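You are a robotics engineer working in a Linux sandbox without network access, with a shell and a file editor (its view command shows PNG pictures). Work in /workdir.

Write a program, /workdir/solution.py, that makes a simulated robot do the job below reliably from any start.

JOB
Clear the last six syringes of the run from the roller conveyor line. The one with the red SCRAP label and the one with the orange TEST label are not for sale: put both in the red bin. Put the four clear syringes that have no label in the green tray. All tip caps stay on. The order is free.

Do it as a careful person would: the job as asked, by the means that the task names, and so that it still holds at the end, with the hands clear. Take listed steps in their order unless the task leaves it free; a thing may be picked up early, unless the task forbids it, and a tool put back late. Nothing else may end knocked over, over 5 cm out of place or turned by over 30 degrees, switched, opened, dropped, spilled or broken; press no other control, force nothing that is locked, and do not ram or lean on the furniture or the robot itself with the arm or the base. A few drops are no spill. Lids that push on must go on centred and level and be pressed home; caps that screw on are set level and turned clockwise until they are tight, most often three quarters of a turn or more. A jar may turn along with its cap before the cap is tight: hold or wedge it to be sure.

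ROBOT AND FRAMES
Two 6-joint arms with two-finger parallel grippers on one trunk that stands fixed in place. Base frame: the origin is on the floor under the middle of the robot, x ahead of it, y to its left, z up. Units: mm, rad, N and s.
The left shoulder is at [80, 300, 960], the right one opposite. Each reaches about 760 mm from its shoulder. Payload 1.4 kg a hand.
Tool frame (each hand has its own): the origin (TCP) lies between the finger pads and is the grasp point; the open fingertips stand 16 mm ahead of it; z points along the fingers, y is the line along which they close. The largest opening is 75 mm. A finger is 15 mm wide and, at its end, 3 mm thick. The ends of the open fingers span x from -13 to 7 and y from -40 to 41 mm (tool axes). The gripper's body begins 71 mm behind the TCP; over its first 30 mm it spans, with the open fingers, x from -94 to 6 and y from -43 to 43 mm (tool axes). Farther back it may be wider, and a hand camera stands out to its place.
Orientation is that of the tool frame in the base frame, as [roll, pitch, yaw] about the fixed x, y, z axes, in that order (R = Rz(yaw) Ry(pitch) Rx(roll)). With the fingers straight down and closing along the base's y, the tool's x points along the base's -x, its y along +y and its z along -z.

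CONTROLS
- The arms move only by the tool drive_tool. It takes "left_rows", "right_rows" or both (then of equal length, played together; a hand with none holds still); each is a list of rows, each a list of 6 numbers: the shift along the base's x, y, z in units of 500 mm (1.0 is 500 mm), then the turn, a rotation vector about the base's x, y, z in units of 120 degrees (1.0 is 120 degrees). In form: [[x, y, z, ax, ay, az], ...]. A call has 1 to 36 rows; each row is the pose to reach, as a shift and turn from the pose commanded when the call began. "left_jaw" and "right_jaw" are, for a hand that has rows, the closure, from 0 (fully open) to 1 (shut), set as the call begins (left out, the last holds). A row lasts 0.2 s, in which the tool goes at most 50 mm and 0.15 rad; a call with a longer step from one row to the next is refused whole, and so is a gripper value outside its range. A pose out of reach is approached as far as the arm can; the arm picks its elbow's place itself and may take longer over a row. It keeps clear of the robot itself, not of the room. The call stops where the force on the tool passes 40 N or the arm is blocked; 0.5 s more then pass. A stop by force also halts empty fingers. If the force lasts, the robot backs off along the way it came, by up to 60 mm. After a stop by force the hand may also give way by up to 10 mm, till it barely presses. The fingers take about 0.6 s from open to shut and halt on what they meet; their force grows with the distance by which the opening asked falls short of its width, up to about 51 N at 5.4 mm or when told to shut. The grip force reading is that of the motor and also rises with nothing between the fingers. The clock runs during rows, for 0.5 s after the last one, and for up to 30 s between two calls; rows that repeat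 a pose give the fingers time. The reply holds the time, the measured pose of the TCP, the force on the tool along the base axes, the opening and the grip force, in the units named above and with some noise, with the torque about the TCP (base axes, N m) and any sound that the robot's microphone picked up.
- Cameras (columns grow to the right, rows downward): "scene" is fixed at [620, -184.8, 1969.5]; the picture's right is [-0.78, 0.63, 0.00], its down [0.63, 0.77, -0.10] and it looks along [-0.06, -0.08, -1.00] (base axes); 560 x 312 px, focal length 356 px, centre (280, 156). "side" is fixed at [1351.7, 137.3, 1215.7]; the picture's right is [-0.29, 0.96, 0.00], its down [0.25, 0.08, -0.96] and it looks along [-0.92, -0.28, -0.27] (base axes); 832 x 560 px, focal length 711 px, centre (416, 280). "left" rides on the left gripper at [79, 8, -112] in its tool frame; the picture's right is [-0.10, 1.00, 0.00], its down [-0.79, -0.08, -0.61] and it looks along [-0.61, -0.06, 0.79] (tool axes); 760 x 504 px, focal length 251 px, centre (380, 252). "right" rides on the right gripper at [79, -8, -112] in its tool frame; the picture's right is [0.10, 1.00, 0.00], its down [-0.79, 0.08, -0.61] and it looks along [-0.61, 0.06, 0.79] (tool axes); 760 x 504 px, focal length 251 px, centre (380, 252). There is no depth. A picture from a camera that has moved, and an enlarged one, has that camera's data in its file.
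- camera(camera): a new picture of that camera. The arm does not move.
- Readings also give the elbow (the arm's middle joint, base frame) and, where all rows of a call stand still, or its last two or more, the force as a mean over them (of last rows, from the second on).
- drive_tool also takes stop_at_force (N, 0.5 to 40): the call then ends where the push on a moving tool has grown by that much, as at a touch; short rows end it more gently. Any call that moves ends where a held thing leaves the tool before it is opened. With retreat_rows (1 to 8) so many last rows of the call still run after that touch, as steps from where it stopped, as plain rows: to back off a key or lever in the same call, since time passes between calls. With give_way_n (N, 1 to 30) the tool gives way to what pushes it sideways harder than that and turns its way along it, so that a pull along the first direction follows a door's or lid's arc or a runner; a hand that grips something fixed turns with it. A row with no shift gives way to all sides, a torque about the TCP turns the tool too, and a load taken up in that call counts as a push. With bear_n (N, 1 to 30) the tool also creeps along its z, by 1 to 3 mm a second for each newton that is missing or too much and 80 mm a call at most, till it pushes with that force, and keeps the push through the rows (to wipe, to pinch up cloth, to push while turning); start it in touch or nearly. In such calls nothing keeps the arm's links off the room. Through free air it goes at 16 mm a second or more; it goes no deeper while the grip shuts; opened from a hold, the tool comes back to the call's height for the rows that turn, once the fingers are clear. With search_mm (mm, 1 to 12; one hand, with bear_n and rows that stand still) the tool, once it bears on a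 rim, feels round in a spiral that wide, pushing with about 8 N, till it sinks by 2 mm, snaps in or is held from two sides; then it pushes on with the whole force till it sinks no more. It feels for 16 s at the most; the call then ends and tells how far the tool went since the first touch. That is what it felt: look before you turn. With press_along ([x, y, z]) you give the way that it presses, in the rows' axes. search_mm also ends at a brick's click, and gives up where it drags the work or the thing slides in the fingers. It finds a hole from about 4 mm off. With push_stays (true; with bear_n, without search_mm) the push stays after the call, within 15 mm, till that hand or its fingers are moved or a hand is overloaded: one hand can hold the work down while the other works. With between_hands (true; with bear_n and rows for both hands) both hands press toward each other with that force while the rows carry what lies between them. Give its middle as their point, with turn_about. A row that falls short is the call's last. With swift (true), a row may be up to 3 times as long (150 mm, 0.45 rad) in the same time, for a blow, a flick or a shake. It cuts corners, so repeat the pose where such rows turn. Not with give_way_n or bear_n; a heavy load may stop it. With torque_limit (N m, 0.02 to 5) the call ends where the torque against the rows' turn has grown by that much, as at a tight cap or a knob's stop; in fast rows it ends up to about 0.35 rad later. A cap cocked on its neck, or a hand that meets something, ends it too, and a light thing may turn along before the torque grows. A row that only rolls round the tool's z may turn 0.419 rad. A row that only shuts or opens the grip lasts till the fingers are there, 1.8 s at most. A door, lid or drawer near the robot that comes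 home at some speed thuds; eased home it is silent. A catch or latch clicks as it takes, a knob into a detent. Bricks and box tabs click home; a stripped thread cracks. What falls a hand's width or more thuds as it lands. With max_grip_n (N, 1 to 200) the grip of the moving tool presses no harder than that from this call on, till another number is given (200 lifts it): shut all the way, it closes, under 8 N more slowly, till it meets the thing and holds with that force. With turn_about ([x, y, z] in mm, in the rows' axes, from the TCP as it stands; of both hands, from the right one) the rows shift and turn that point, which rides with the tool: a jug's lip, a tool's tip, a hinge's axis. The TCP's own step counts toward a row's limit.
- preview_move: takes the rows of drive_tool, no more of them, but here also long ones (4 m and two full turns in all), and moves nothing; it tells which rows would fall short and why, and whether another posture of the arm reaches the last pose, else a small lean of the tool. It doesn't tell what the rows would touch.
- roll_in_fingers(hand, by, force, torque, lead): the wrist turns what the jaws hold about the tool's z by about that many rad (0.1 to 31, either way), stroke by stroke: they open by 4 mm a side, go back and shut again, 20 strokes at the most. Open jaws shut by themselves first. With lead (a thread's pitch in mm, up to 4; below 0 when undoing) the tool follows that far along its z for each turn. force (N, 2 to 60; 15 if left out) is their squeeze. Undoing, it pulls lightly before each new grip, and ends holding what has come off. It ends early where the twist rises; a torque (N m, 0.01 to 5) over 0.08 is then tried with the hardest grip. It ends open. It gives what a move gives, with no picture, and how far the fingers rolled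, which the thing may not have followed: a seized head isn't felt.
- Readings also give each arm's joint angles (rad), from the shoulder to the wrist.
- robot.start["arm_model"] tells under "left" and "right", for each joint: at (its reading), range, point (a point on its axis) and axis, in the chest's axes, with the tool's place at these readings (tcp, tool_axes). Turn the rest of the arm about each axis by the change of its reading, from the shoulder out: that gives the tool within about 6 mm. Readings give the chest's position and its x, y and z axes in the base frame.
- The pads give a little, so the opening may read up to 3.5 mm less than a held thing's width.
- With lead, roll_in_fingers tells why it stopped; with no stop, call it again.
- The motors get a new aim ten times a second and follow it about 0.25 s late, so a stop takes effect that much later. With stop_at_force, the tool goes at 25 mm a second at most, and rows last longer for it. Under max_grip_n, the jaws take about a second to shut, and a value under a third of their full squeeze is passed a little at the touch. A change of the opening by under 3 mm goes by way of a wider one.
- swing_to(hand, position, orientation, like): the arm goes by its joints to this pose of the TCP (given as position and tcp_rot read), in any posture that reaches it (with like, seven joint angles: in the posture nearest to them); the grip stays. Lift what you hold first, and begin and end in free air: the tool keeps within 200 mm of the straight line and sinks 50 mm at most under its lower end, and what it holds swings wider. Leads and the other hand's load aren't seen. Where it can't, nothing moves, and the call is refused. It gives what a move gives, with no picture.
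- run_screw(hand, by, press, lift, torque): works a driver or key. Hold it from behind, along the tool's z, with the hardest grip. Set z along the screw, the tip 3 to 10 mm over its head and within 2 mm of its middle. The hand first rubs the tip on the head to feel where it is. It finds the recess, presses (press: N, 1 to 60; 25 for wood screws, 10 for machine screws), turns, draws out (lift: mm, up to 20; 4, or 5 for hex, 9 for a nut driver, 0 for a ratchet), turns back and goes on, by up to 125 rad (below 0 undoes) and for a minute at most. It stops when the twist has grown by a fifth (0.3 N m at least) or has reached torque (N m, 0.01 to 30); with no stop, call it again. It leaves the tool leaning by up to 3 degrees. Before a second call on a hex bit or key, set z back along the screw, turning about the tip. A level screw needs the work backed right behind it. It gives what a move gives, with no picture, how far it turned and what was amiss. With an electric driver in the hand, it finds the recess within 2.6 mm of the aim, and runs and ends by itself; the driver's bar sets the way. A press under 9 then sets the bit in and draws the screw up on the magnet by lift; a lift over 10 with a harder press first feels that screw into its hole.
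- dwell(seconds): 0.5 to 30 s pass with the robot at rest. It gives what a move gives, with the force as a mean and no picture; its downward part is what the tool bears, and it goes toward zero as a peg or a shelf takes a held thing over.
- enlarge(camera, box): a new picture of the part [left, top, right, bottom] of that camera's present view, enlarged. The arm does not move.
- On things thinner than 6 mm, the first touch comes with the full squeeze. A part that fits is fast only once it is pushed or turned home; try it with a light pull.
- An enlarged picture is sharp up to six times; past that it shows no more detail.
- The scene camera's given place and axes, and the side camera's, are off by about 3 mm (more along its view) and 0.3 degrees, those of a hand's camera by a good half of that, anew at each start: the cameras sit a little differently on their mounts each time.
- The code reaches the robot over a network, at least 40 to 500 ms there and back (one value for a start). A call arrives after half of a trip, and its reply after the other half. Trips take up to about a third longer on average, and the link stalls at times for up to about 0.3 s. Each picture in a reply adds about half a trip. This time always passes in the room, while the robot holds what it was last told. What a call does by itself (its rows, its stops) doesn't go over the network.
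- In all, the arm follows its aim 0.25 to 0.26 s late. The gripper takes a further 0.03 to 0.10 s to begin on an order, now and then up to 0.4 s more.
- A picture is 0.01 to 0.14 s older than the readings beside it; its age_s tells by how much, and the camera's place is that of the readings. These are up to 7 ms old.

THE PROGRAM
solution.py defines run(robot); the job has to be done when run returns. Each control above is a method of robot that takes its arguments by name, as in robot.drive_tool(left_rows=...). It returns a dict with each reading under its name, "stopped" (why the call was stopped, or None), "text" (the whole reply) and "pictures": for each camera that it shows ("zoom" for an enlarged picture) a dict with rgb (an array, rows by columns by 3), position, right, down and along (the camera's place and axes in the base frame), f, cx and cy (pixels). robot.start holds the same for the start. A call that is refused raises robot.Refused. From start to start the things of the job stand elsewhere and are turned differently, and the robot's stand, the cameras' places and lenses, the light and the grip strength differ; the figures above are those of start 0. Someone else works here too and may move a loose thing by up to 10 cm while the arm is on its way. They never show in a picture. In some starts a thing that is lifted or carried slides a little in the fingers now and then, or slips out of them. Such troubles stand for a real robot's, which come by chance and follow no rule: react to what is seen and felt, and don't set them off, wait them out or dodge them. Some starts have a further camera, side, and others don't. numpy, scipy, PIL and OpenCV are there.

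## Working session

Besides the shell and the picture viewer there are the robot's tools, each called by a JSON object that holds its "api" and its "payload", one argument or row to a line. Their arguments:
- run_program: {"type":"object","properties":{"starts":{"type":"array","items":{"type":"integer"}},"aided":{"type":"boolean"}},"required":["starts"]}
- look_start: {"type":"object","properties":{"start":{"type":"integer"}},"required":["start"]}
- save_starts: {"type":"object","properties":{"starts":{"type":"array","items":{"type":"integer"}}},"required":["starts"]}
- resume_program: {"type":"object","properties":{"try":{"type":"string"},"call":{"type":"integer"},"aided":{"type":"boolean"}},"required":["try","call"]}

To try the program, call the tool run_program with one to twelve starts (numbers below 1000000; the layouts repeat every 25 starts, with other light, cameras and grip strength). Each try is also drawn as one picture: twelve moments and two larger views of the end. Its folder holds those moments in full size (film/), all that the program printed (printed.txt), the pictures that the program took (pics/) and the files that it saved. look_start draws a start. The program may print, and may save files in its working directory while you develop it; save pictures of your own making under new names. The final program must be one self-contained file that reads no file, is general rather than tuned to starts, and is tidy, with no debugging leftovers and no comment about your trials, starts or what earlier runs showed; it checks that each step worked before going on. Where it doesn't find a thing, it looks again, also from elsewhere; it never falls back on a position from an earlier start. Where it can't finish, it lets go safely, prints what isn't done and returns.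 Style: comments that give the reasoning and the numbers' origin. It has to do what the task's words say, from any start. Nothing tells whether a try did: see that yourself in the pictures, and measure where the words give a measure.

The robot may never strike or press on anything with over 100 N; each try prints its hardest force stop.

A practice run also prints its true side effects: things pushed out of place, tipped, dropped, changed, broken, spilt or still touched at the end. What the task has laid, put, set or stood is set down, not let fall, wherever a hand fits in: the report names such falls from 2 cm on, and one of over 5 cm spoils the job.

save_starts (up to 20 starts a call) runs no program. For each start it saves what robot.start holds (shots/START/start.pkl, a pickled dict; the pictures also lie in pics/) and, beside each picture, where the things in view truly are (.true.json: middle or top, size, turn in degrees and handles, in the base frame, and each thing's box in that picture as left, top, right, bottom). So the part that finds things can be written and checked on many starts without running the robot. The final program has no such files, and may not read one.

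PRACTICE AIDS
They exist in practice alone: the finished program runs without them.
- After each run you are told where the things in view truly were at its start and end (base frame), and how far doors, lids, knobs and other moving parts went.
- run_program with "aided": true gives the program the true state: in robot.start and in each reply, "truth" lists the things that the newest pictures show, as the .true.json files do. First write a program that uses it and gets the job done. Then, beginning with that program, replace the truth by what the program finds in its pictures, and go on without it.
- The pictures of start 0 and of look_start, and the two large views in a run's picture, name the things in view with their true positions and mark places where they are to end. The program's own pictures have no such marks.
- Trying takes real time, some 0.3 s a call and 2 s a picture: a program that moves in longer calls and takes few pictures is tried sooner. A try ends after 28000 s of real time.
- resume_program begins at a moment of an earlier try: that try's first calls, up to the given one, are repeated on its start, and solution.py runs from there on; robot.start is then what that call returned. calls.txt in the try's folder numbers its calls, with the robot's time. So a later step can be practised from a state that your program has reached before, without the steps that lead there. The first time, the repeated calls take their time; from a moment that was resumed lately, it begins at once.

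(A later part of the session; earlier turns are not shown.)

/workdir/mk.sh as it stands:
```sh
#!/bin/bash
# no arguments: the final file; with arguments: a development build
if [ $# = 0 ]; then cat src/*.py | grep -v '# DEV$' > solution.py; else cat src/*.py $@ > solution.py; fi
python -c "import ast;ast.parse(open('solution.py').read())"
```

{"api": "run_program", "payload": {
  "starts": [129682,79511,961097,275526,837400,302166,434123,294088,860983,559530,556752,674785]
}}

```text
start 129682: the program ran to its end; ended at 306 s after 205 calls; force stops 0; side effects: none; picture: runs/057_start129682/film.png
truly, at the start (base frame, mm): syringe middle [471.0, -568.0, 890.0], turned 0.0 degrees; syringe tray middle [585.0, -330.0, 870.0], turned 90.0 degrees; syringe middle [344.0, -567.0, 890.0], turned 0.0 degrees; syringe middle [281.0, -566.0, 890.0], turned 0.0 degrees; syringe middle [217.0, -567.0, 890.0], turned 0.0 degrees; test syringe middle [408.0, -563.0, 890.0], turned 180.0 degrees; reject bin middle [567.0, -170.0, 897.0], turned 98.0 degrees; scrap syringe middle [154.0, -563.0, 890.0], turned 180.0 degrees; tip cap middle [153.0, -497.0, 890.0], turned 180.0 degrees; syringe plunger middle [154.0, -584.0, 890.0], slid to -0.0 (shut 0.0, open 66.0); tip cap middle [217.0, -501.0, 891.0], turned 0.0 degrees; syringe plunger middle [217.0, -588.0, 890.0], slid to 0.0 (shut 0.0, open 66.0); tip cap middle [281.0, -500.0, 891.0], turned 0.0 degrees; syringe plunger middle [281.0, -587.0, 890.0], slid to 0.0 (shut 0.0, open 66.0); roller chain middle [296.0, -560.0, 879.0], slid to -0.0 (shut -4.0, open 36.0); tip cap middle [344.0, -501.0, 891.0], turned 0.0 degrees
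truly, at the end (base frame, mm): syringe middle [590.0, -311.0, 875.0], turned 92.0 degrees; syringe tray middle [585.0, -328.0, 870.0], turned 90.0 degrees; syringe middle [592.0, -344.0, 875.0], turned 88.0 degrees; syringe middle [591.0, -279.0, 875.0], turned 84.0 degrees; syringe middle [592.0, -373.0, 875.0], turned 91.0 degrees; test syringe middle [572.0, -147.0, 875.0], turned -81.0 degrees; reject bin middle [567.0, -170.0, 897.0], turned 98.0 degrees; scrap syringe middle [576.0, -174.0, 875.0], turned -81.0 degrees; tip cap middle [506.0, -156.0, 872.0], turned -81.0 degrees; tip cap middle [511.0, -185.0, 872.0], turned -81.0 degrees; tip cap middle [525.0, -281.0, 872.0], turned 84.0 degrees; tip cap middle [524.0, -312.0, 872.0], turned 92.0 degrees; syringe plunger middle [593.0, -144.0, 876.0], slid to -0.0 (shut 0.0, open 66.0); syringe plunger middle [597.0, -171.0, 876.0], slid to -0.0 (shut 0.0, open 66.0); tip cap middle [526.0, -346.0, 872.0], turned 88.0 degrees; sponge middle [680.0, -20.0, 876.0]
truly, parts that move: syringe plunger slides from 0 (shut) to 66 (open) mm: -0 at the start, -0 to -0 on the way, -0 at the end; roller chain slides from -4 (shut) to 36 (open) mm: -0 at the start, -0 to -0 on the way, -0 at the end; conveyor emergency stop slides from 0 (shut) to 8 (open) mm: 0 at the start, 0 to 0 on the way, 0 at the end; speed dial turns from 0 (shut) to 100 (open) degrees: 50 at the start, 50 to 50 on the way, 50 at the end
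Done: 4 of 4 syringes seen in the green tray.
Done: 2 of 2 syringes seen in the red bin.

start 79511: the program ran to its end; ended at 346 s after 204 calls; force stops 0; side effects: none; picture: runs/057_start79511/film.png
truly, at the start (base frame, mm): syringe middle [471.0, -618.0, 890.0], turned 0.0 degrees; syringe tray middle [576.0, -397.0, 870.0], turned -81.0 degrees; syringe middle [344.0, -617.0, 890.0], turned 0.0 degrees; syringe middle [281.0, -616.0, 890.0], turned 0.0 degrees; syringe middle [217.0, -617.0, 890.0], turned 0.0 degrees; test syringe middle [408.0, -613.0, 890.0], turned 180.0 degrees; reject bin middle [533.0, -199.0, 897.0], turned 5.0 degrees; scrap syringe middle [154.0, -613.0, 890.0], turned 180.0 degrees; tip cap middle [153.0, -547.0, 890.0], turned 180.0 degrees; tip cap middle [217.0, -551.0, 891.0], turned 0.0 degrees; syringe plunger middle [154.0, -634.0, 890.0], slid to -0.0 (shut 0.0, open 66.0); syringe plunger middle [217.0, -638.0, 890.0], slid to 0.0 (shut 0.0, open 66.0); tip cap middle [281.0, -550.0, 891.0], turned 0.0 degrees; syringe plunger middle [281.0, -637.0, 890.0], slid to 0.0 (shut 0.0, open 66.0); roller chain middle [296.0, -610.0, 879.0], slid to -0.0 (shut -4.0, open 36.0); tip cap middle [344.0, -551.0, 891.0], turned 0.0 degrees
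truly, at the end (base frame, mm): syringe middle [587.0, -413.0, 875.0], turned 101.0 degrees; syringe tray middle [576.0, -397.0, 870.0], turned -81.0 degrees; syringe middle [582.0, -381.0, 875.0], turned 98.0 degrees; syringe middle [575.0, -348.0, 875.0], turned 92.0 degrees; syringe middle [593.0, -443.0, 875.0], turned 101.0 degrees; test syringe middle [566.0, -184.0, 875.0], turned 7.0 degrees; reject bin middle [533.0, -199.0, 897.0], turned 5.0 degrees; scrap syringe middle [535.0, -187.0, 875.0], turned 4.0 degrees; syringe plunger middle [533.0, -166.0, 876.0], slid to 0.0 (shut 0.0, open 66.0); syringe plunger middle [564.0, -163.0, 876.0], slid to 0.0 (shut 0.0, open 66.0); tip cap middle [540.0, -253.0, 872.0], turned 4.0 degrees; tip cap middle [572.0, -250.0, 872.0], turned 7.0 degrees; tip cap middle [510.0, -359.0, 872.0], turned 92.0 degrees; tip cap middle [516.0, -391.0, 872.0], turned 98.0 degrees
truly, parts that move: syringe plunger slides from 0 (shut) to 66 (open) mm: -0 at the start, -0 to -0 on the way, 0 at the end; roller chain slides from -4 (shut) to 36 (open) mm: -0 at the start, -0 to -0 on the way, -0 at the end; speed dial turns from 0 (shut) to 100 (open) degrees: 50 at the start, 50 to 50 on the way, 50 at the end; conveyor emergency stop slides from 0 (shut) to 8 (open) mm: 0 at the start, 0 to 0 on the way, 0 at the end
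Done: 4 of 4 syringes seen in the green tray.
Done: 2 of 2 syringes seen in the red bin.

start 961097: the program ran to its end; ended at 312 s after 213 calls; force stops 0; side effects: none; picture: runs/057_start961097/film.png
truly, at the start (base frame, mm): syringe middle [521.0, -568.0, 890.0], turned 0.0 degrees; syringe tray middle [600.0, -331.0, 870.0], turned -168.0 degrees; syringe middle [394.0, -567.0, 890.0], turned 0.0 degrees; syringe middle [331.0, -566.0, 890.0], turned 0.0 degrees; syringe middle [267.0, -567.0, 890.0], turned 0.0 degrees; test syringe middle [458.0, -563.0, 890.0], turned 180.0 degrees; reject bin middle [586.0, -118.0, 897.0], turned -175.0 degrees; scrap syringe middle [204.0, -563.0, 890.0], turned 180.0 degrees; tip cap middle [203.0, -497.0, 890.0], turned 180.0 degrees; syringe plunger middle [204.0, -584.0, 890.0], slid to -0.0 (shut 0.0, open 66.0); tip cap middle [267.0, -501.0, 891.0], turned 0.0 degrees; syringe plunger middle [267.0, -588.0, 890.0], slid to 0.0 (shut 0.0, open 66.0); tip cap middle [331.0, -500.0, 891.0], turned 0.0 degrees; syringe plunger middle [331.0, -587.0, 890.0], slid to 0.0 (shut 0.0, open 66.0); roller chain middle [346.0, -560.0, 879.0], slid to -0.0 (shut -4.0, open 36.0); tip cap middle [394.0, -501.0, 891.0], turned 0.0 degrees
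truly, at the end (base frame, mm): syringe middle [557.0, -354.0, 875.0], turned 13.0 degrees; syringe tray middle [599.0, -331.0, 870.0], turned -168.0 degrees; syringe middle [619.0, -339.0, 875.0], turned 10.0 degrees; syringe middle [649.0, -327.0, 875.0], turned 10.0 degrees; syringe middle [583.0, -341.0, 875.0], turned 13.0 degrees; test syringe middle [620.0, -100.0, 875.0], turned 7.0 degrees; reject bin middle [586.0, -118.0, 897.0], turned -174.0 degrees; scrap syringe middle [601.0, -123.0, 875.0], turned -177.0 degrees; tip cap middle [545.0, -289.0, 872.0], turned 13.0 degrees; tip cap middle [594.0, -57.0, 872.0], turned -177.0 degrees; tip cap middle [569.0, -277.0, 872.0], turned 13.0 degrees; tip cap middle [627.0, -165.0, 872.0], turned 7.0 degrees
truly, parts that move: syringe plunger slides from 0 (shut) to 66 (open) mm: -0 at the start, -0 to -0 on the way, -0 at the end; roller chain slides from -4 (shut) to 36 (open) mm: -0 at the start, -0 to -0 on the way, -0 at the end; conveyor emergency stop slides from 0 (shut) to 8 (open) mm: 0 at the start, 0 to 0 on the way, 0 at the end; speed dial turns from 0 (shut) to 100 (open) degrees: 50 at the start, 50 to 50 on the way, 50 at the end
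Done: 4 of 4 syringes seen in the green tray.
Done: 2 of 2 syringes seen in the red bin.

start 275526: the program ran to its end; ended at 304 s after 222 calls; force stops 0; side effects: none; picture: runs/057_start275526/film.png
truly, at the start (base frame, mm): syringe middle [521.0, -568.0, 890.0], turned 0.0 degrees; syringe tray middle [636.0, -345.0, 870.0], turned 179.0 degrees; syringe middle [394.0, -567.0, 890.0], turned 0.0 degrees; syringe middle [331.0, -566.0, 890.0], turned 0.0 degrees; syringe middle [267.0, -567.0, 890.0], turned 0.0 degrees; test syringe middle [458.0, -563.0, 890.0], turned 180.0 degrees; reject bin middle [635.0, -175.0, 897.0], turned 90.0 degrees; scrap syringe middle [204.0, -563.0, 890.0], turned 180.0 degrees; syringe plunger middle [204.0, -584.0, 890.0], slid to -0.0 (shut 0.0, open 66.0); tip cap middle [203.0, -497.0, 890.0], turned 180.0 degrees; syringe plunger middle [267.0, -588.0, 890.0], slid to 0.0 (shut 0.0, open 66.0); tip cap middle [267.0, -501.0, 891.0], turned 0.0 degrees; syringe plunger middle [331.0, -587.0, 890.0], slid to 0.0 (shut 0.0, open 66.0); tip cap middle [331.0, -500.0, 891.0], turned 0.0 degrees; roller chain middle [346.0, -560.0, 879.0], slid to -0.0 (shut -4.0, open 36.0); syringe plunger middle [394.0, -588.0, 890.0], slid to -0.0 (shut 0.0, open 66.0)
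truly, at the end (base frame, mm): syringe middle [615.0, -334.0, 875.0], turned 180.0 degrees; syringe tray middle [636.0, -345.0, 870.0], turned 179.0 degrees; syringe middle [584.0, -356.0, 875.0], turned 0.0 degrees; syringe middle [656.0, -339.0, 875.0], turned 10.0 degrees; syringe middle [688.0, -356.0, 875.0], turned 2.0 degrees; test syringe middle [649.0, -154.0, 875.0], turned -90.0 degrees; reject bin middle [635.0, -175.0, 897.0], turned 90.0 degrees; scrap syringe middle [646.0, -213.0, 875.0], turned 81.0 degrees; tip cap middle [583.0, -153.0, 872.0], turned -90.0 degrees; tip cap middle [581.0, -220.0, 872.0], turned 81.0 degrees; tip cap middle [584.0, -290.0, 872.0], turned 0.0 degrees
truly, parts that move: syringe plunger slides from 0 (shut) to 66 (open) mm: -0 at the start, -0 to -0 on the way, 0 at the end; roller chain slides from -4 (shut) to 36 (open) mm: -0 at the start, -0 to -0 on the way, -0 at the end; conveyor emergency stop slides from 0 (shut) to 8 (open) mm: 0 at the start, 0 to 0 on the way, 0 at the end; speed dial turns from 0 (shut) to 100 (open) degrees: 50 at the start, 50 to 50 on the way, 50 at the end
Done: 4 of 4 syringes seen in the green tray.
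Done: 2 of 2 syringes seen in the red bin.

start 837400: the program ran to its end; ended at 435 s after 284 calls; force stops 0; side effects: none; picture: runs/057_start837400/film.png
truly, at the start (base frame, mm): syringe middle [770.0, -316.0, 890.0], turned 45.0 degrees; syringe tray middle [683.0, -89.0, 872.0], turned 115.0 degrees; syringe middle [680.0, -405.0, 890.0], turned 45.0 degrees; syringe middle [634.0, -450.0, 890.0], turned 45.0 degrees; syringe middle [589.0, -495.0, 890.0], turned 45.0 degrees; test syringe middle [722.0, -357.0, 890.0], turned -135.0 degrees; reject bin middle [573.0, 42.0, 897.0], turned 135.0 degrees; scrap syringe middle [542.0, -537.0, 890.0], turned -135.0 degrees; sponge middle [530.0, 219.0, 876.0]; tip cap middle [543.0, -448.0, 891.0], turned 45.0 degrees; tip cap middle [495.0, -490.0, 890.0], turned -135.0 degrees; tip cap middle [587.0, -403.0, 891.0], turned 45.0 degrees; tip cap middle [633.0, -359.0, 891.0], turned 45.0 degrees; tip cap middle [675.0, -311.0, 890.0], turned -135.0 degrees; roller chain middle [641.0, -434.0, 879.0], slid to -0.0 (shut -4.0, open 36.0); syringe plunger middle [604.0, -510.0, 890.0], slid to 0.0 (shut 0.0, open 66.0)
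truly, at the end (base frame, mm): syringe middle [668.0, -37.0, 875.0], turned 114.0 degrees; syringe tray middle [683.0, -89.0, 872.0], turned 115.0 degrees; syringe middle [683.0, -64.0, 876.0], turned 112.0 degrees; syringe middle [696.0, -96.0, 877.0], turned 111.0 degrees; syringe middle [713.0, -125.0, 878.0], turned 115.0 degrees; test syringe middle [580.0, 53.0, 875.0], turned -37.0 degrees; reject bin middle [573.0, 42.0, 897.0], turned 135.0 degrees; scrap syringe middle [608.0, 28.0, 875.0], turned -46.0 degrees; sponge middle [530.0, 219.0, 876.0]; syringe plunger middle [595.0, 68.0, 876.0], slid to 0.0 (shut 0.0, open 66.0); tip cap middle [533.0, 6.0, 872.0], turned -37.0 degrees; syringe plunger middle [623.0, 43.0, 876.0], slid to -0.0 (shut 0.0, open 66.0); kitchen scale middle [746.0, 350.0, 869.0], turned 135.0 degrees; tip cap middle [561.0, -19.0, 872.0], turned -46.0 degrees; tip cap middle [608.0, -67.0, 873.0], turned 114.0 degrees; tip cap middle [623.0, -91.0, 873.0], turned 112.0 degrees
truly, parts that move: roller chain slides from -4 (shut) to 36 (open) mm: -0 at the start, -0 to -0 on the way, -0 at the end; syringe plunger slides from 0 (shut) to 66 (open) mm: 0 at the start, 0 to 0 on the way, -0 at the end; conveyor emergency stop slides from 0 (shut) to 8 (open) mm: 0 at the start, 0 to 0 on the way, 0 at the end; kitchen scale tare button slides from 0 (shut) to 2 (open) mm: -0 at the start, -0 to -0 on the way, -0 at the end
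Done: 4 of 4 syringes seen in the green tray.
Done: 2 of 2 syringes seen in the red bin.

start 302166: the program ran to its end; ended at 338 s after 204 calls; force stops 0; side effects: none; picture: runs/057_start302166/film.png
truly, at the start (base frame, mm): syringe middle [471.0, -568.0, 890.0], turned 0.0 degrees; syringe tray middle [585.0, -330.0, 870.0], turned 90.0 degrees; syringe middle [344.0, -567.0, 890.0], turned 0.0 degrees; syringe middle [281.0, -566.0, 890.0], turned 0.0 degrees; syringe middle [217.0, -567.0, 890.0], turned 0.0 degrees; test syringe middle [408.0, -563.0, 890.0], turned 180.0 degrees; reject bin middle [553.0, -171.0, 897.0], turned 89.0 degrees; scrap syringe middle [154.0, -563.0, 890.0], turned 180.0 degrees; tip cap middle [153.0, -497.0, 890.0], turned 180.0 degrees; syringe plunger middle [154.0, -584.0, 890.0], slid to -0.0 (shut 0.0, open 66.0); tip cap middle [217.0, -501.0, 891.0], turned 0.0 degrees; syringe plunger middle [217.0, -588.0, 890.0], slid to 0.0 (shut 0.0, open 66.0); tip cap middle [281.0, -500.0, 891.0], turned 0.0 degrees; syringe plunger middle [281.0, -587.0, 890.0], slid to 0.0 (shut 0.0, open 66.0); roller chain middle [296.0, -560.0, 879.0], slid to -0.0 (shut -4.0, open 36.0); tip cap middle [344.0, -501.0, 891.0], turned 0.0 degrees
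truly, at the end (base frame, mm): syringe middle [597.0, -351.0, 875.0], turned 91.0 degrees; syringe tray middle [585.0, -330.0, 870.0], turned 90.0 degrees; syringe middle [592.0, -309.0, 875.0], turned 86.0 degrees; syringe middle [596.0, -378.0, 875.0], turned 86.0 degrees; syringe middle [594.0, -281.0, 875.0], turned 93.0 degrees; test syringe middle [568.0, -147.0, 875.0], turned -89.0 degrees; reject bin middle [553.0, -171.0, 897.0], turned 89.0 degrees; scrap syringe middle [568.0, -177.0, 875.0], turned -91.0 degrees; tip cap middle [502.0, -146.0, 872.0], turned -89.0 degrees; tip cap middle [502.0, -178.0, 872.0], turned -91.0 degrees; tip cap middle [528.0, -283.0, 872.0], turned 93.0 degrees; tip cap middle [526.0, -311.0, 872.0], turned 86.0 degrees; syringe plunger middle [589.0, -148.0, 876.0], slid to -0.0 (shut 0.0, open 66.0); syringe plunger middle [589.0, -177.0, 876.0], slid to -0.0 (shut 0.0, open 66.0); tip cap middle [532.0, -352.0, 872.0], turned 91.0 degrees; sponge middle [680.0, -20.0, 876.0]
truly, parts that move: syringe plunger slides from 0 (shut) to 66 (open) mm: -0 at the start, -0 to -0 on the way, -0 at the end; roller chain slides from -4 (shut) to 36 (open) mm: -0 at the start, -0 to -0 on the way, -0 at the end; conveyor emergency stop slides from 0 (shut) to 8 (open) mm: 0 at the start, 0 to 0 on the way, 0 at the end; speed dial turns from 0 (shut) to 100 (open) degrees: 50 at the start, 50 to 50 on the way, 50 at the end
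Done: 4 of 4 syringes seen in the green tray.
Done: 2 of 2 syringes seen in the red bin.

start 434123: the program ran to its end; ended at 327 s after 210 calls; force stops 0; side effects: none; picture: runs/057_start434123/film.png
truly, at the start (base frame, mm): syringe middle [571.0, -568.0, 890.0], turned 0.0 degrees; syringe tray middle [660.0, -332.0, 872.0], turned 18.0 degrees; syringe middle [444.0, -567.0, 890.0], turned 0.0 degrees; syringe middle [381.0, -566.0, 890.0], turned 0.0 degrees; syringe middle [317.0, -567.0, 890.0], turned 0.0 degrees; test syringe middle [508.0, -563.0, 890.0], turned 180.0 degrees; reject bin middle [651.0, -113.0, 897.0], turned -3.0 degrees; scrap syringe middle [254.0, -563.0, 890.0], turned 180.0 degrees; tip cap middle [253.0, -497.0, 890.0], turned 180.0 degrees; syringe plunger middle [254.0, -584.0, 890.0], slid to -0.0 (shut 0.0, open 66.0); tip cap middle [317.0, -501.0, 891.0], turned 0.0 degrees; syringe plunger middle [317.0, -588.0, 890.0], slid to 0.0 (shut 0.0, open 66.0); tip cap middle [381.0, -500.0, 891.0], turned 0.0 degrees; syringe plunger middle [381.0, -587.0, 890.0], slid to 0.0 (shut 0.0, open 66.0); roller chain middle [396.0, -560.0, 879.0], slid to -0.0 (shut -4.0, open 36.0); tip cap middle [444.0, -501.0, 891.0], turned 0.0 degrees
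truly, at the end (base frame, mm): syringe middle [619.0, -354.0, 877.0], turned 20.0 degrees; syringe tray middle [659.0, -332.0, 872.0], turned 18.0 degrees; syringe middle [682.0, -332.0, 877.0], turned 18.0 degrees; syringe middle [639.0, -328.0, 877.0], turned 50.0 degrees; syringe middle [707.0, -308.0, 876.0], turned -163.0 degrees; test syringe middle [689.0, -103.0, 875.0], turned -1.0 degrees; reject bin middle [651.0, -113.0, 897.0], turned -4.0 degrees; scrap syringe middle [653.0, -102.0, 875.0], turned -147.0 degrees
truly, parts that move: syringe plunger slides from 0 (shut) to 66 (open) mm: -0 at the start, -0 to -0 on the way, 0 at the end; roller chain slides from -4 (shut) to 36 (open) mm: -0 at the start, -0 to -0 on the way, -0 at the end; speed dial turns from 0 (shut) to 100 (open) degrees: 50 at the start, 50 to 50 on the way, 50 at the end; conveyor emergency stop slides from 0 (shut) to 8 (open) mm: 0 at the start, 0 to 0 on the way, 0 at the end
Done: 4 of 4 syringes seen in the green tray.
Done: 2 of 2 syringes seen in the red bin.

start 294088: the program ran to its end; ended at 488 s after 333 calls; force stops 0; side effects: none; picture: runs/057_start294088/film.png
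truly, at the start (base frame, mm): syringe middle [770.0, -316.0, 890.0], turned 45.0 degrees; syringe tray middle [659.0, -92.0, 870.0], turned 135.0 degrees; syringe middle [680.0, -405.0, 890.0], turned 45.0 degrees; syringe middle [634.0, -450.0, 890.0], turned 45.0 degrees; syringe middle [589.0, -495.0, 890.0], turned 45.0 degrees; test syringe middle [722.0, -357.0, 890.0], turned -135.0 degrees; reject bin middle [497.0, 47.0, 897.0], turned -145.0 degrees; scrap syringe middle [542.0, -537.0, 890.0], turned -135.0 degrees; sponge middle [530.0, 219.0, 876.0]; tip cap middle [543.0, -448.0, 891.0], turned 45.0 degrees; tip cap middle [495.0, -490.0, 890.0], turned -135.0 degrees; tip cap middle [587.0, -403.0, 891.0], turned 45.0 degrees; tip cap middle [633.0, -359.0, 891.0], turned 45.0 degrees; roller chain middle [641.0, -434.0, 879.0], slid to -0.0 (shut -4.0, open 36.0); tip cap middle [675.0, -311.0, 890.0], turned -135.0 degrees; syringe plunger middle [604.0, -510.0, 890.0], slid to 0.0 (shut 0.0, open 66.0)
truly, at the end (base frame, mm): syringe middle [705.0, -122.0, 875.0], turned 136.0 degrees; syringe tray middle [659.0, -92.0, 870.0], turned 135.0 degrees; syringe middle [658.0, -73.0, 875.0], turned 133.0 degrees; syringe middle [626.0, -48.0, 875.0], turned 131.0 degrees; syringe middle [678.0, -93.0, 875.0], turned 136.0 degrees; test syringe middle [484.0, 55.0, 875.0], turned 36.0 degrees; reject bin middle [494.0, 45.0, 897.0], turned -146.0 degrees; scrap syringe middle [514.0, 73.0, 875.0], turned 33.0 degrees; sponge middle [530.0, 219.0, 876.0]; syringe plunger middle [502.0, 90.0, 876.0], slid to -0.0 (shut 0.0, open 66.0); syringe plunger middle [472.0, 72.0, 876.0], slid to -0.0 (shut 0.0, open 66.0); tip cap middle [551.0, 18.0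, 872.0], turned 33.0 degrees; tip cap middle [524.0, 2.0, 872.0], turned 36.0 degrees; kitchen scale middle [746.0, 350.0, 869.0], turned 135.0 degrees; tip cap middle [580.0, -95.0, 872.0], turned 131.0 degrees; syringe plunger middle [641.0, -33.0, 876.0], slid to -0.0 (shut 0.0, open 66.0)
truly, parts that move: roller chain slides from -4 (shut) to 36 (open) mm: -0 at the start, -0 to -0 on the way, -0 at the end; syringe plunger slides from 0 (shut) to 66 (open) mm: 0 at the start, 0 to 0 on the way, -0 at the end; conveyor emergency stop slides from 0 (shut) to 8 (open) mm: 0 at the start, 0 to 0 on the way, 0 at the end; kitchen scale tare button slides from 0 (shut) to 2 (open) mm: -0 at the start, -0 to -0 on the way, -0 at the end
Backing off, since it is unclear how a syringe lies.
Backing off, since a syringe is not where it was.
Backing off, since the syringe is not between the fingers.
Done: 4 of 4 syringes seen in the green tray.
Done: 2 of 2 syringes seen in the red bin.

start 860983: the program ran to its end; ended at 331 s after 216 calls; force stops 0; side effects: none; picture: runs/057_start860983/film.png
truly, at the start (base frame, mm): syringe middle [521.0, -568.0, 890.0], turned 0.0 degrees; syringe tray middle [613.0, -341.0, 870.0], turned 106.0 degrees; syringe middle [394.0, -567.0, 890.0], turned 0.0 degrees; syringe middle [331.0, -566.0, 890.0], turned 0.0 degrees; syringe middle [267.0, -567.0, 890.0], turned 0.0 degrees; test syringe middle [458.0, -563.0, 890.0], turned 180.0 degrees; reject bin middle [635.0, -175.0, 897.0], turned 90.0 degrees; scrap syringe middle [204.0, -563.0, 890.0], turned 180.0 degrees; tip cap middle [203.0, -497.0, 890.0], turned 180.0 degrees; syringe plunger middle [204.0, -584.0, 890.0], slid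 to -0.0 (shut 0.0, open 66.0); tip cap middle [267.0, -501.0, 891.0], turned 0.0 degrees; syringe plunger middle [267.0, -588.0, 890.0], slid to 0.0 (shut 0.0, open 66.0); tip cap middle [331.0, -500.0, 891.0], turned 0.0 degrees; syringe plunger middle [331.0, -587.0, 890.0], slid to 0.0 (shut 0.0, open 66.0); roller chain middle [346.0, -560.0, 879.0], slid to -0.0 (shut -4.0, open 36.0); tip cap middle [394.0, -501.0, 891.0], turned 0.0 degrees
truly, at the end (base frame, mm): syringe middle [628.0, -354.0, 875.0], turned 108.0 degrees; syringe tray middle [613.0, -341.0, 870.0], turned 106.0 degrees; syringe middle [616.0, -323.0, 875.0], turned 104.0 degrees; syringe middle [607.0, -291.0, 875.0], turned -66.0 degrees; syringe middle [638.0, -388.0, 875.0], turned 107.0 degrees; test syringe middle [656.0, -161.0, 875.0], turned -88.0 degrees; reject bin middle [635.0, -175.0, 897.0], turned 90.0 degrees; scrap syringe middle [651.0, -198.0, 875.0], turned -84.0 degrees; tip cap middle [585.0, -204.0, 872.0], turned -84.0 degrees; tip cap middle [590.0, -163.0, 872.0], turned -88.0 degrees; tip cap middle [544.0, -311.0, 872.0], turned -66.0 degrees; tip cap middle [553.0, -342.0, 872.0], turned 104.0 degrees; syringe plunger middle [627.0, -285.0, 876.0], slid to 0.0 (shut 0.0, open 66.0); tip cap middle [564.0, -374.0, 872.0], turned 108.0 degrees; syringe plunger middle [672.0, -196.0, 876.0], slid to -0.0 (shut 0.0, open 66.0); syringe plunger middle [677.0, -160.0, 876.0], slid to -0.0 (shut 0.0, open 66.0)
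truly, parts that move: syringe plunger slides from 0 (shut) to 66 (open) mm: -0 at the start, -0 to -0 on the way, -0 at the end; roller chain slides from -4 (shut) to 36 (open) mm: -0 at the start, -0 to -0 on the way, -0 at the end; conveyor emergency stop slides from 0 (shut) to 8 (open) mm: 0 at the start, 0 to 0 on the way, 0 at the end; speed dial turns from 0 (shut) to 100 (open) degrees: 50 at the start, 50 to 50 on the way, 50 at the end
Done: 4 of 4 syringes seen in the green tray.
Done: 2 of 2 syringes seen in the red bin.

start 559530: the program ran to its end; ended at 305 s after 211 calls; force stops 0; side effects: none; picture: runs/057_start559530/film.png
truly, at the start (base frame, mm): syringe middle [521.0, -568.0, 890.0], turned 0.0 degrees; syringe tray middle [608.0, -349.0, 870.0], turned -97.0 degrees; syringe middle [394.0, -567.0, 890.0], turned 0.0 degrees; syringe middle [331.0, -566.0, 890.0], turned 0.0 degrees; syringe middle [267.0, -567.0, 890.0], turned 0.0 degrees; test syringe middle [458.0, -563.0, 890.0], turned 180.0 degrees; reject bin middle [635.0, -175.0, 897.0], turned 90.0 degrees; scrap syringe middle [204.0, -563.0, 890.0], turned 180.0 degrees; syringe plunger middle [204.0, -584.0, 890.0], slid to -0.0 (shut 0.0, open 66.0); tip cap middle [203.0, -497.0, 890.0], turned 180.0 degrees; syringe plunger middle [267.0, -588.0, 890.0], slid to 0.0 (shut 0.0, open 66.0); tip cap middle [267.0, -501.0, 891.0], turned 0.0 degrees; syringe plunger middle [331.0, -587.0, 890.0], slid to 0.0 (shut 0.0, open 66.0); tip cap middle [331.0, -500.0, 891.0], turned 0.0 degrees; roller chain middle [346.0, -560.0, 879.0], slid to -0.0 (shut -4.0, open 36.0); syringe plunger middle [394.0, -588.0, 890.0], slid to -0.0 (shut 0.0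, open 66.0)
truly, at the end (base frame, mm): syringe middle [614.0, -334.0, 875.0], turned 84.0 degrees; syringe tray middle [607.0, -353.0, 870.0], turned -97.0 degrees; syringe middle [614.0, -377.0, 875.0], turned 80.0 degrees; syringe middle [608.0, -405.0, 875.0], turned 77.0 degrees; syringe middle [622.0, -303.0, 875.0], turned 84.0 degrees; test syringe middle [651.0, -147.0, 875.0], turned -89.0 degrees; reject bin middle [635.0, -175.0, 897.0], turned 90.0 degrees; scrap syringe middle [651.0, -195.0, 875.0], turned -83.0 degrees; tip cap middle [585.0, -146.0, 872.0], turned -89.0 degrees; tip cap middle [586.0, -205.0, 872.0], turned -83.0 degrees; tip cap middle [557.0, -296.0, 872.0], turned 84.0 degrees; tip cap middle [548.0, -327.0, 872.0], turned 84.0 degrees; tip cap middle [549.0, -367.0, 872.0], turned 80.0 degrees
truly, parts that move: syringe plunger slides from 0 (shut) to 66 (open) mm: -0 at the start, -0 to -0 on the way, -0 at the end; roller chain slides from -4 (shut) to 36 (open) mm: -0 at the start, -0 to -0 on the way, -0 at the end; conveyor emergency stop slides from 0 (shut) to 8 (open) mm: 0 at the start, 0 to 0 on the way, 0 at the end; speed dial turns from 0 (shut) to 100 (open) degrees: 50 at the start, 50 to 50 on the way, 50 at the end
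Done: 4 of 4 syringes seen in the green tray.
Done: 2 of 2 syringes seen in the red bin.

start 556752: the program ran to its end; ended at 393 s after 211 calls; force stops 0; side effects: none; picture: runs/057_start556752/film.png
truly, at the start (base frame, mm): syringe middle [471.0, -568.0, 890.0], turned 0.0 degrees; syringe tray middle [585.0, -330.0, 870.0], turned 90.0 degrees; syringe middle [344.0, -567.0, 890.0], turned 0.0 degrees; syringe middle [281.0, -566.0, 890.0], turned 0.0 degrees; syringe middle [217.0, -567.0, 890.0], turned 0.0 degrees; test syringe middle [408.0, -563.0, 890.0], turned 180.0 degrees; reject bin middle [570.0, -168.0, 897.0], turned 79.0 degrees; scrap syringe middle [154.0, -563.0, 890.0], turned 180.0 degrees; syringe plunger middle [154.0, -584.0, 890.0], slid to -0.0 (shut 0.0, open 66.0); tip cap middle [153.0, -497.0, 890.0], turned 180.0 degrees; syringe plunger middle [217.0, -588.0, 890.0], slid to 0.0 (shut 0.0, open 66.0); tip cap middle [217.0, -501.0, 891.0], turned 0.0 degrees; syringe plunger middle [281.0, -587.0, 890.0], slid to 0.0 (shut 0.0, open 66.0); tip cap middle [281.0, -500.0, 891.0], turned 0.0 degrees; roller chain middle [296.0, -560.0, 879.0], slid to -0.0 (shut -4.0, open 36.0); syringe plunger middle [344.0, -588.0, 890.0], slid to -0.0 (shut 0.0, open 66.0)
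truly, at the end (base frame, mm): syringe middle [593.0, -318.0, 875.0], turned 90.0 degrees; syringe tray middle [585.0, -333.0, 870.0], turned 90.0 degrees; syringe middle [595.0, -347.0, 875.0], turned 86.0 degrees; syringe middle [591.0, -286.0, 875.0], turned 86.0 degrees; syringe middle [595.0, -379.0, 875.0], turned 92.0 degrees; test syringe middle [591.0, -144.0, 875.0], turned -94.0 degrees; reject bin middle [570.0, -168.0, 897.0], turned 79.0 degrees; scrap syringe middle [578.0, -183.0, 875.0], turned -101.0 degrees; tip cap middle [513.0, -171.0, 872.0], turned -101.0 degrees; tip cap middle [526.0, -129.0, 872.0], turned -94.0 degrees; tip cap middle [525.0, -285.0, 872.0], turned 86.0 degrees; tip cap middle [527.0, -318.0, 872.0], turned 90.0 degrees; syringe plunger middle [599.0, -187.0, 876.0], slid to -0.0 (shut 0.0, open 66.0); syringe plunger middle [611.0, -148.0, 876.0], slid to -0.0 (shut 0.0, open 66.0); tip cap middle [529.0, -346.0, 872.0], turned 86.0 degrees; sponge middle [680.0, -20.0, 876.0]
truly, parts that move: syringe plunger slides from 0 (shut) to 66 (open) mm: -0 at the start, -0 to -0 on the way, -0 at the end; roller chain slides from -4 (shut) to 36 (open) mm: -0 at the start, -0 to -0 on the way, -0 at the end; conveyor emergency stop slides from 0 (shut) to 8 (open) mm: 0 at the start, 0 to 0 on the way, 0 at the end; speed dial turns from 0 (shut) to 100 (open) degrees: 50 at the start, 50 to 50 on the way, 50 at the end; line main switch turns from 0 (shut) to 90 (open) degrees: 90 at the start, 90 to 90 on the way, 90 at the end
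Done: 4 of 4 syringes seen in the green tray.
Done: 2 of 2 syringes seen in the red bin.

start 674785: the program ran to its end; ended at 312 s after 201 calls; force stops 0; side effects: none; picture: runs/057_start674785/film.png
truly, at the start (base frame, mm): syringe middle [521.0, -568.0, 890.0], turned 0.0 degrees; syringe tray middle [621.0, -348.0, 872.0], turned -178.0 degrees; syringe middle [394.0, -567.0, 890.0], turned 0.0 degrees; syringe middle [331.0, -566.0, 890.0], turned 0.0 degrees; syringe middle [267.0, -567.0, 890.0], turned 0.0 degrees; test syringe middle [458.0, -563.0, 890.0], turned 180.0 degrees; reject bin middle [626.0, -175.0, 897.0], turned -91.0 degrees; scrap syringe middle [204.0, -563.0, 890.0], turned 180.0 degrees; tip cap middle [203.0, -497.0, 890.0], turned 180.0 degrees; syringe plunger middle [204.0, -584.0, 890.0], slid to -0.0 (shut 0.0, open 66.0); tip cap middle [267.0, -501.0, 891.0], turned 0.0 degrees; syringe plunger middle [267.0, -588.0, 890.0], slid to 0.0 (shut 0.0, open 66.0); tip cap middle [331.0, -500.0, 891.0], turned 0.0 degrees; syringe plunger middle [331.0, -587.0, 890.0], slid to 0.0 (shut 0.0, open 66.0); roller chain middle [346.0, -560.0, 879.0], slid to -0.0 (shut -4.0, open 36.0); tip cap middle [394.0, -501.0, 891.0], turned 0.0 degrees
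truly, at the end (base frame, mm): syringe middle [604.0, -335.0, 876.0], turned -179.0 degrees; syringe tray middle [620.0, -348.0, 872.0], turned -178.0 degrees; syringe middle [573.0, -360.0, 877.0], turned -2.0 degrees; syringe middle [635.0, -339.0, 877.0], turned 176.0 degrees; syringe middle [671.0, -335.0, 876.0], turned -179.0 degrees; test syringe middle [639.0, -168.0, 875.0], turned -90.0 degrees; reject bin middle [626.0, -175.0, 897.0], turned -91.0 degrees; scrap syringe middle [637.0, -204.0, 875.0], turned -87.0 degrees; tip cap middle [574.0, -165.0, 872.0], turned -90.0 degrees; tip cap middle [572.0, -209.0, 872.0], turned -87.0 degrees; tip cap middle [574.0, -294.0, 873.0], turned -2.0 degrees; syringe plunger middle [604.0, -314.0, 877.0], slid to -0.0 (shut 0.0, open 66.0)
truly, parts that move: syringe plunger slides from 0 (shut) to 66 (open) mm: -0 at the start, -0 to -0 on the way, -0 at the end; roller chain slides from -4 (shut) to 36 (open) mm: -0 at the start, -0 to -0 on the way, -0 at the end; speed dial turns from 0 (shut) to 100 (open) degrees: 50 at the start, 50 to 50 on the way, 50 at the end; conveyor emergency stop slides from 0 (shut) to 8 (open) mm: 0 at the start, 0 to 0 on the way, 0 at the end
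Done: 4 of 4 syringes seen in the green tray.
Done: 2 of 2 syringes seen in the red bin.
```

View /workdir/runs/057_start294088/film.png

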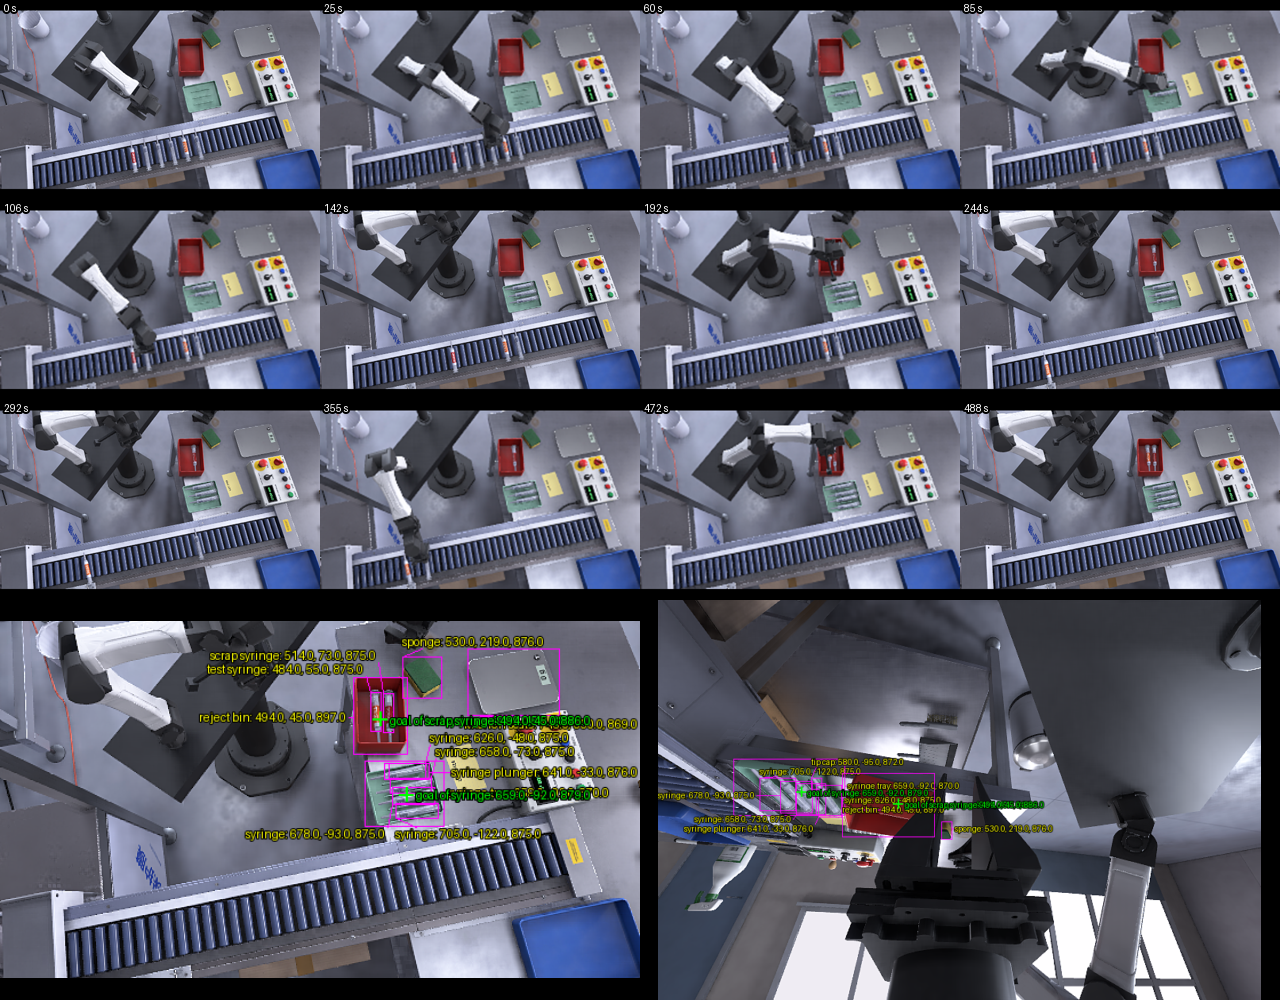

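```bash
cd /workdir && d=runs/057_start294088; ls $d/pics | grep -v json | grep -v zoom | sed 's/.png//; s/_right/r/; s/_scene/S/' | tr '\n' ' '; echo; grep camera $d/calls.txt | awk '{printf "%s:%s ",$1,$2}'; echo; head -3 $d/calls.txt
```

```text
000_left 000r 000S 000_side 002S 014r 017r 019r 026r 030r 034r 044S 054r 057r 063r 069r 072r 083S 093r 096r 102r 108r 111r 121S 131r 134r 140r 145r 148r 162S 171r 175r 182r 192S 201r 203r 206r 211S 220r 222r 228S 237r 240r 242r 245r 251r 261S 270r 273r 279r 283r 286r 295S 304r 306r 309r 311r 313r 323S 332r 337r 343r 347r 350r 363S 
2:3.9 13:14.8 16:17.3 18:18.6 23:27.2 26:34.7 29:37.5 37:51.1 46:59.9 49:62.4 54:71.3 58:80.2 61:83.0 69:96.7 78:105.8 81:108.3 86:116.9 90:126.4 93:129.1 101:142.2 110:155.4 113:157.8 118:167.7 122:181.2 125:183.9 137:202.8 146:212.6 149:216.3 155:228.4 164:244.5 173:255.0 175:256.5 177:258.0 182:269.8 191:280.1 193:281.3 198:292.1 207:301.8 210:304.9 212:306.6 214:308.1 220:321.2 229:336.9 238:346.0 241:348.4 246:357.0 250:368.4 253:370.9 261:384.4 270:394.7 272:396.5 275:399.6 277:401.2 279:402.7 288:424.9 297:437.5 302:442.4 307:451.5 311:465.6 314:468.4 326:486.3 
1 3.8 s drive_tool
2 3.9 s camera
3 4.1 s enlarge
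```

```bash
cd /workdir && python - <<'E'
import cv2, numpy as np
d='runs/057_start294088/pics/'
N=('182','201','203','206','220','222','304','306','309','311','313','332')
ims=[cv2.imread(d+n+'_right.png')[0:330,150:610] for n in N]
ims=[np.ascontiguousarray(im) for im in ims]
for im,n in zip(ims,N): cv2.putText(im,n,(10,30),0,1,(0,255,255),2)
cv2.imwrite('view/a.png',cv2.resize(np.vstack([np.hstack(ims[i:i+3]) for i in range(0,12,3)]),None,fx=.9,fy=.9,interpolation=cv2.INTER_AREA))
E
```

```text
(no output)
```

View /workdir/view/a.png

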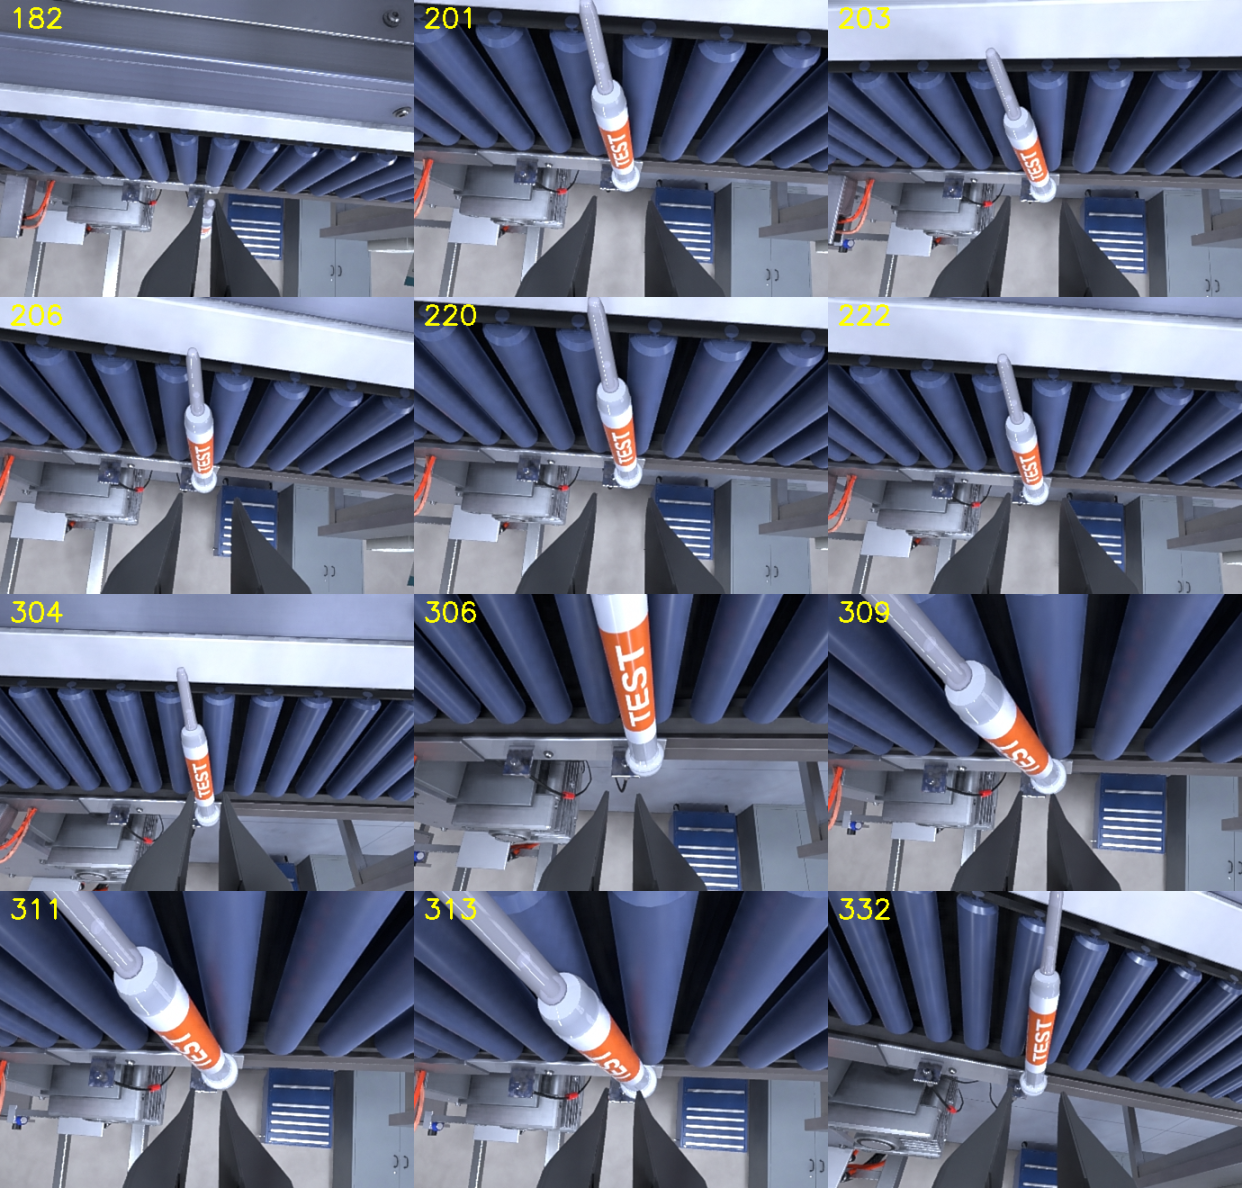

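```bash
cd /workdir && ./mk.sh dev.py && grep -n 'blocked' src/*.py dev.py | cut -c1-170
```

```text
src/d_cell.py:50:    def __init__(self, line=None, blocked=()):
src/d_cell.py:52:        self.blocked = list(blocked)    # places where something unseen stopped a syringe on its way down
src/d_cell.py:90:        """How many syringes or blocked places lie within that radius of each spot."""
src/d_cell.py:91:        places = [s.pose[:3, 3] for s in self.syringes] + self.blocked
src/h_job.py:84:        cell = Cell(known.line, known.blocked)
src/h_job.py:322:            self.cell.blocked.append((release @ np.linalg.inv(self.hold))[:3, 3])
```

{"api": "run_program", "payload": {
  "starts": [294088]
}}

```text
start 294088: the program ran to its end; ended at 732 s after 518 calls; force stops 0; side effects: none; picture: runs/058_start294088/film.png
truly, at the start (base frame, mm): syringe middle [770.0, -316.0, 890.0], turned 45.0 degrees; syringe tray middle [659.0, -92.0, 870.0], turned 135.0 degrees; syringe middle [680.0, -405.0, 890.0], turned 45.0 degrees; syringe middle [634.0, -450.0, 890.0], turned 45.0 degrees; syringe middle [589.0, -495.0, 890.0], turned 45.0 degrees; test syringe middle [722.0, -357.0, 890.0], turned -135.0 degrees; reject bin middle [497.0, 47.0, 897.0], turned -145.0 degrees; scrap syringe middle [542.0, -537.0, 890.0], turned -135.0 degrees; sponge middle [530.0, 219.0, 876.0]; tip cap middle [543.0, -448.0, 891.0], turned 45.0 degrees; tip cap middle [495.0, -490.0, 890.0], turned -135.0 degrees; tip cap middle [587.0, -403.0, 891.0], turned 45.0 degrees; tip cap middle [633.0, -359.0, 891.0], turned 45.0 degrees; roller chain middle [641.0, -434.0, 879.0], slid to -0.0 (shut -4.0, open 36.0); tip cap middle [675.0, -311.0, 890.0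], turned -135.0 degrees; syringe plunger middle [604.0, -510.0, 890.0], slid to 0.0 (shut 0.0, open 66.0)
truly, at the end (base frame, mm): syringe middle [627.0, -443.0, 890.0], turned 45.0 degrees; syringe tray middle [655.0, -88.0, 870.0], turned 135.0 degrees; syringe middle [650.0, -68.0, 875.0], turned 132.0 degrees; syringe middle [678.0, -98.0, 875.0], turned 135.0 degrees; syringe middle [625.0, -43.0, 875.0], turned 136.0 degrees; test syringe middle [491.0, 55.0, 875.0], turned 40.0 degrees; reject bin middle [489.0, 47.0, 897.0], turned -152.0 degrees; scrap syringe middle [513.0, 73.0, 875.0], turned 27.0 degrees; sponge middle [530.0, 219.0, 876.0]; syringe plunger middle [503.0, 92.0, 876.0], slid to -0.0 (shut 0.0, open 66.0); syringe plunger middle [478.0, 71.0, 876.0], slid to -0.0 (shut 0.0, open 66.0); tip cap middle [543.0, 14.0, 872.0], turned 27.0 degrees; tip cap middle [533.0, 4.0, 872.0], turned 40.0 degrees; kitchen scale middle [746.0, 350.0, 869.0], turned 135.0 degrees; tip cap middle [579.0, -90.0, 872.0], turned 136.0 degrees; syringe plunger middle [639.0, -27.0, 876.0], slid to -0.0 (shut 0.0, open 66.0)
truly, parts that move: roller chain slides from -4 (shut) to 36 (open) mm: -0 at the start, -0 to -0 on the way, -0 at the end; syringe plunger slides from 0 (shut) to 66 (open) mm: 0 at the start, 0 to 0 on the way, -0 at the end; conveyor emergency stop slides from 0 (shut) to 8 (open) mm: 0 at the start, 0 to 0 on the way, 0 at the end; kitchen scale tare button slides from 0 (shut) to 2 (open) mm: -0 at the start, -0 to -0 on the way, -0 at the end
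Backing off, since something is in the way of the syringe.
Backing off, since a syringe is not where it was.
Backing off, since a syringe is not where it was.
Backing off, since the syringe is not between the fingers.
Backing off, since the syringe is not between the fingers.
Backing off, since the syringe sits askew in the fingers.
Backing off, since something is in the way of the syringe.
Backing off, since something is in the way of the syringe.
Backing off, since something is in the way of the syringe.
Backing off, since something is in the way of the syringe.
Backing off, since something is in the way of the syringe.
Backing off, since something is in the way of the syringe.
NOT DONE: 3 of 4 syringes seen in the green tray.
Done: 2 of 2 syringes seen in the red bin.
```

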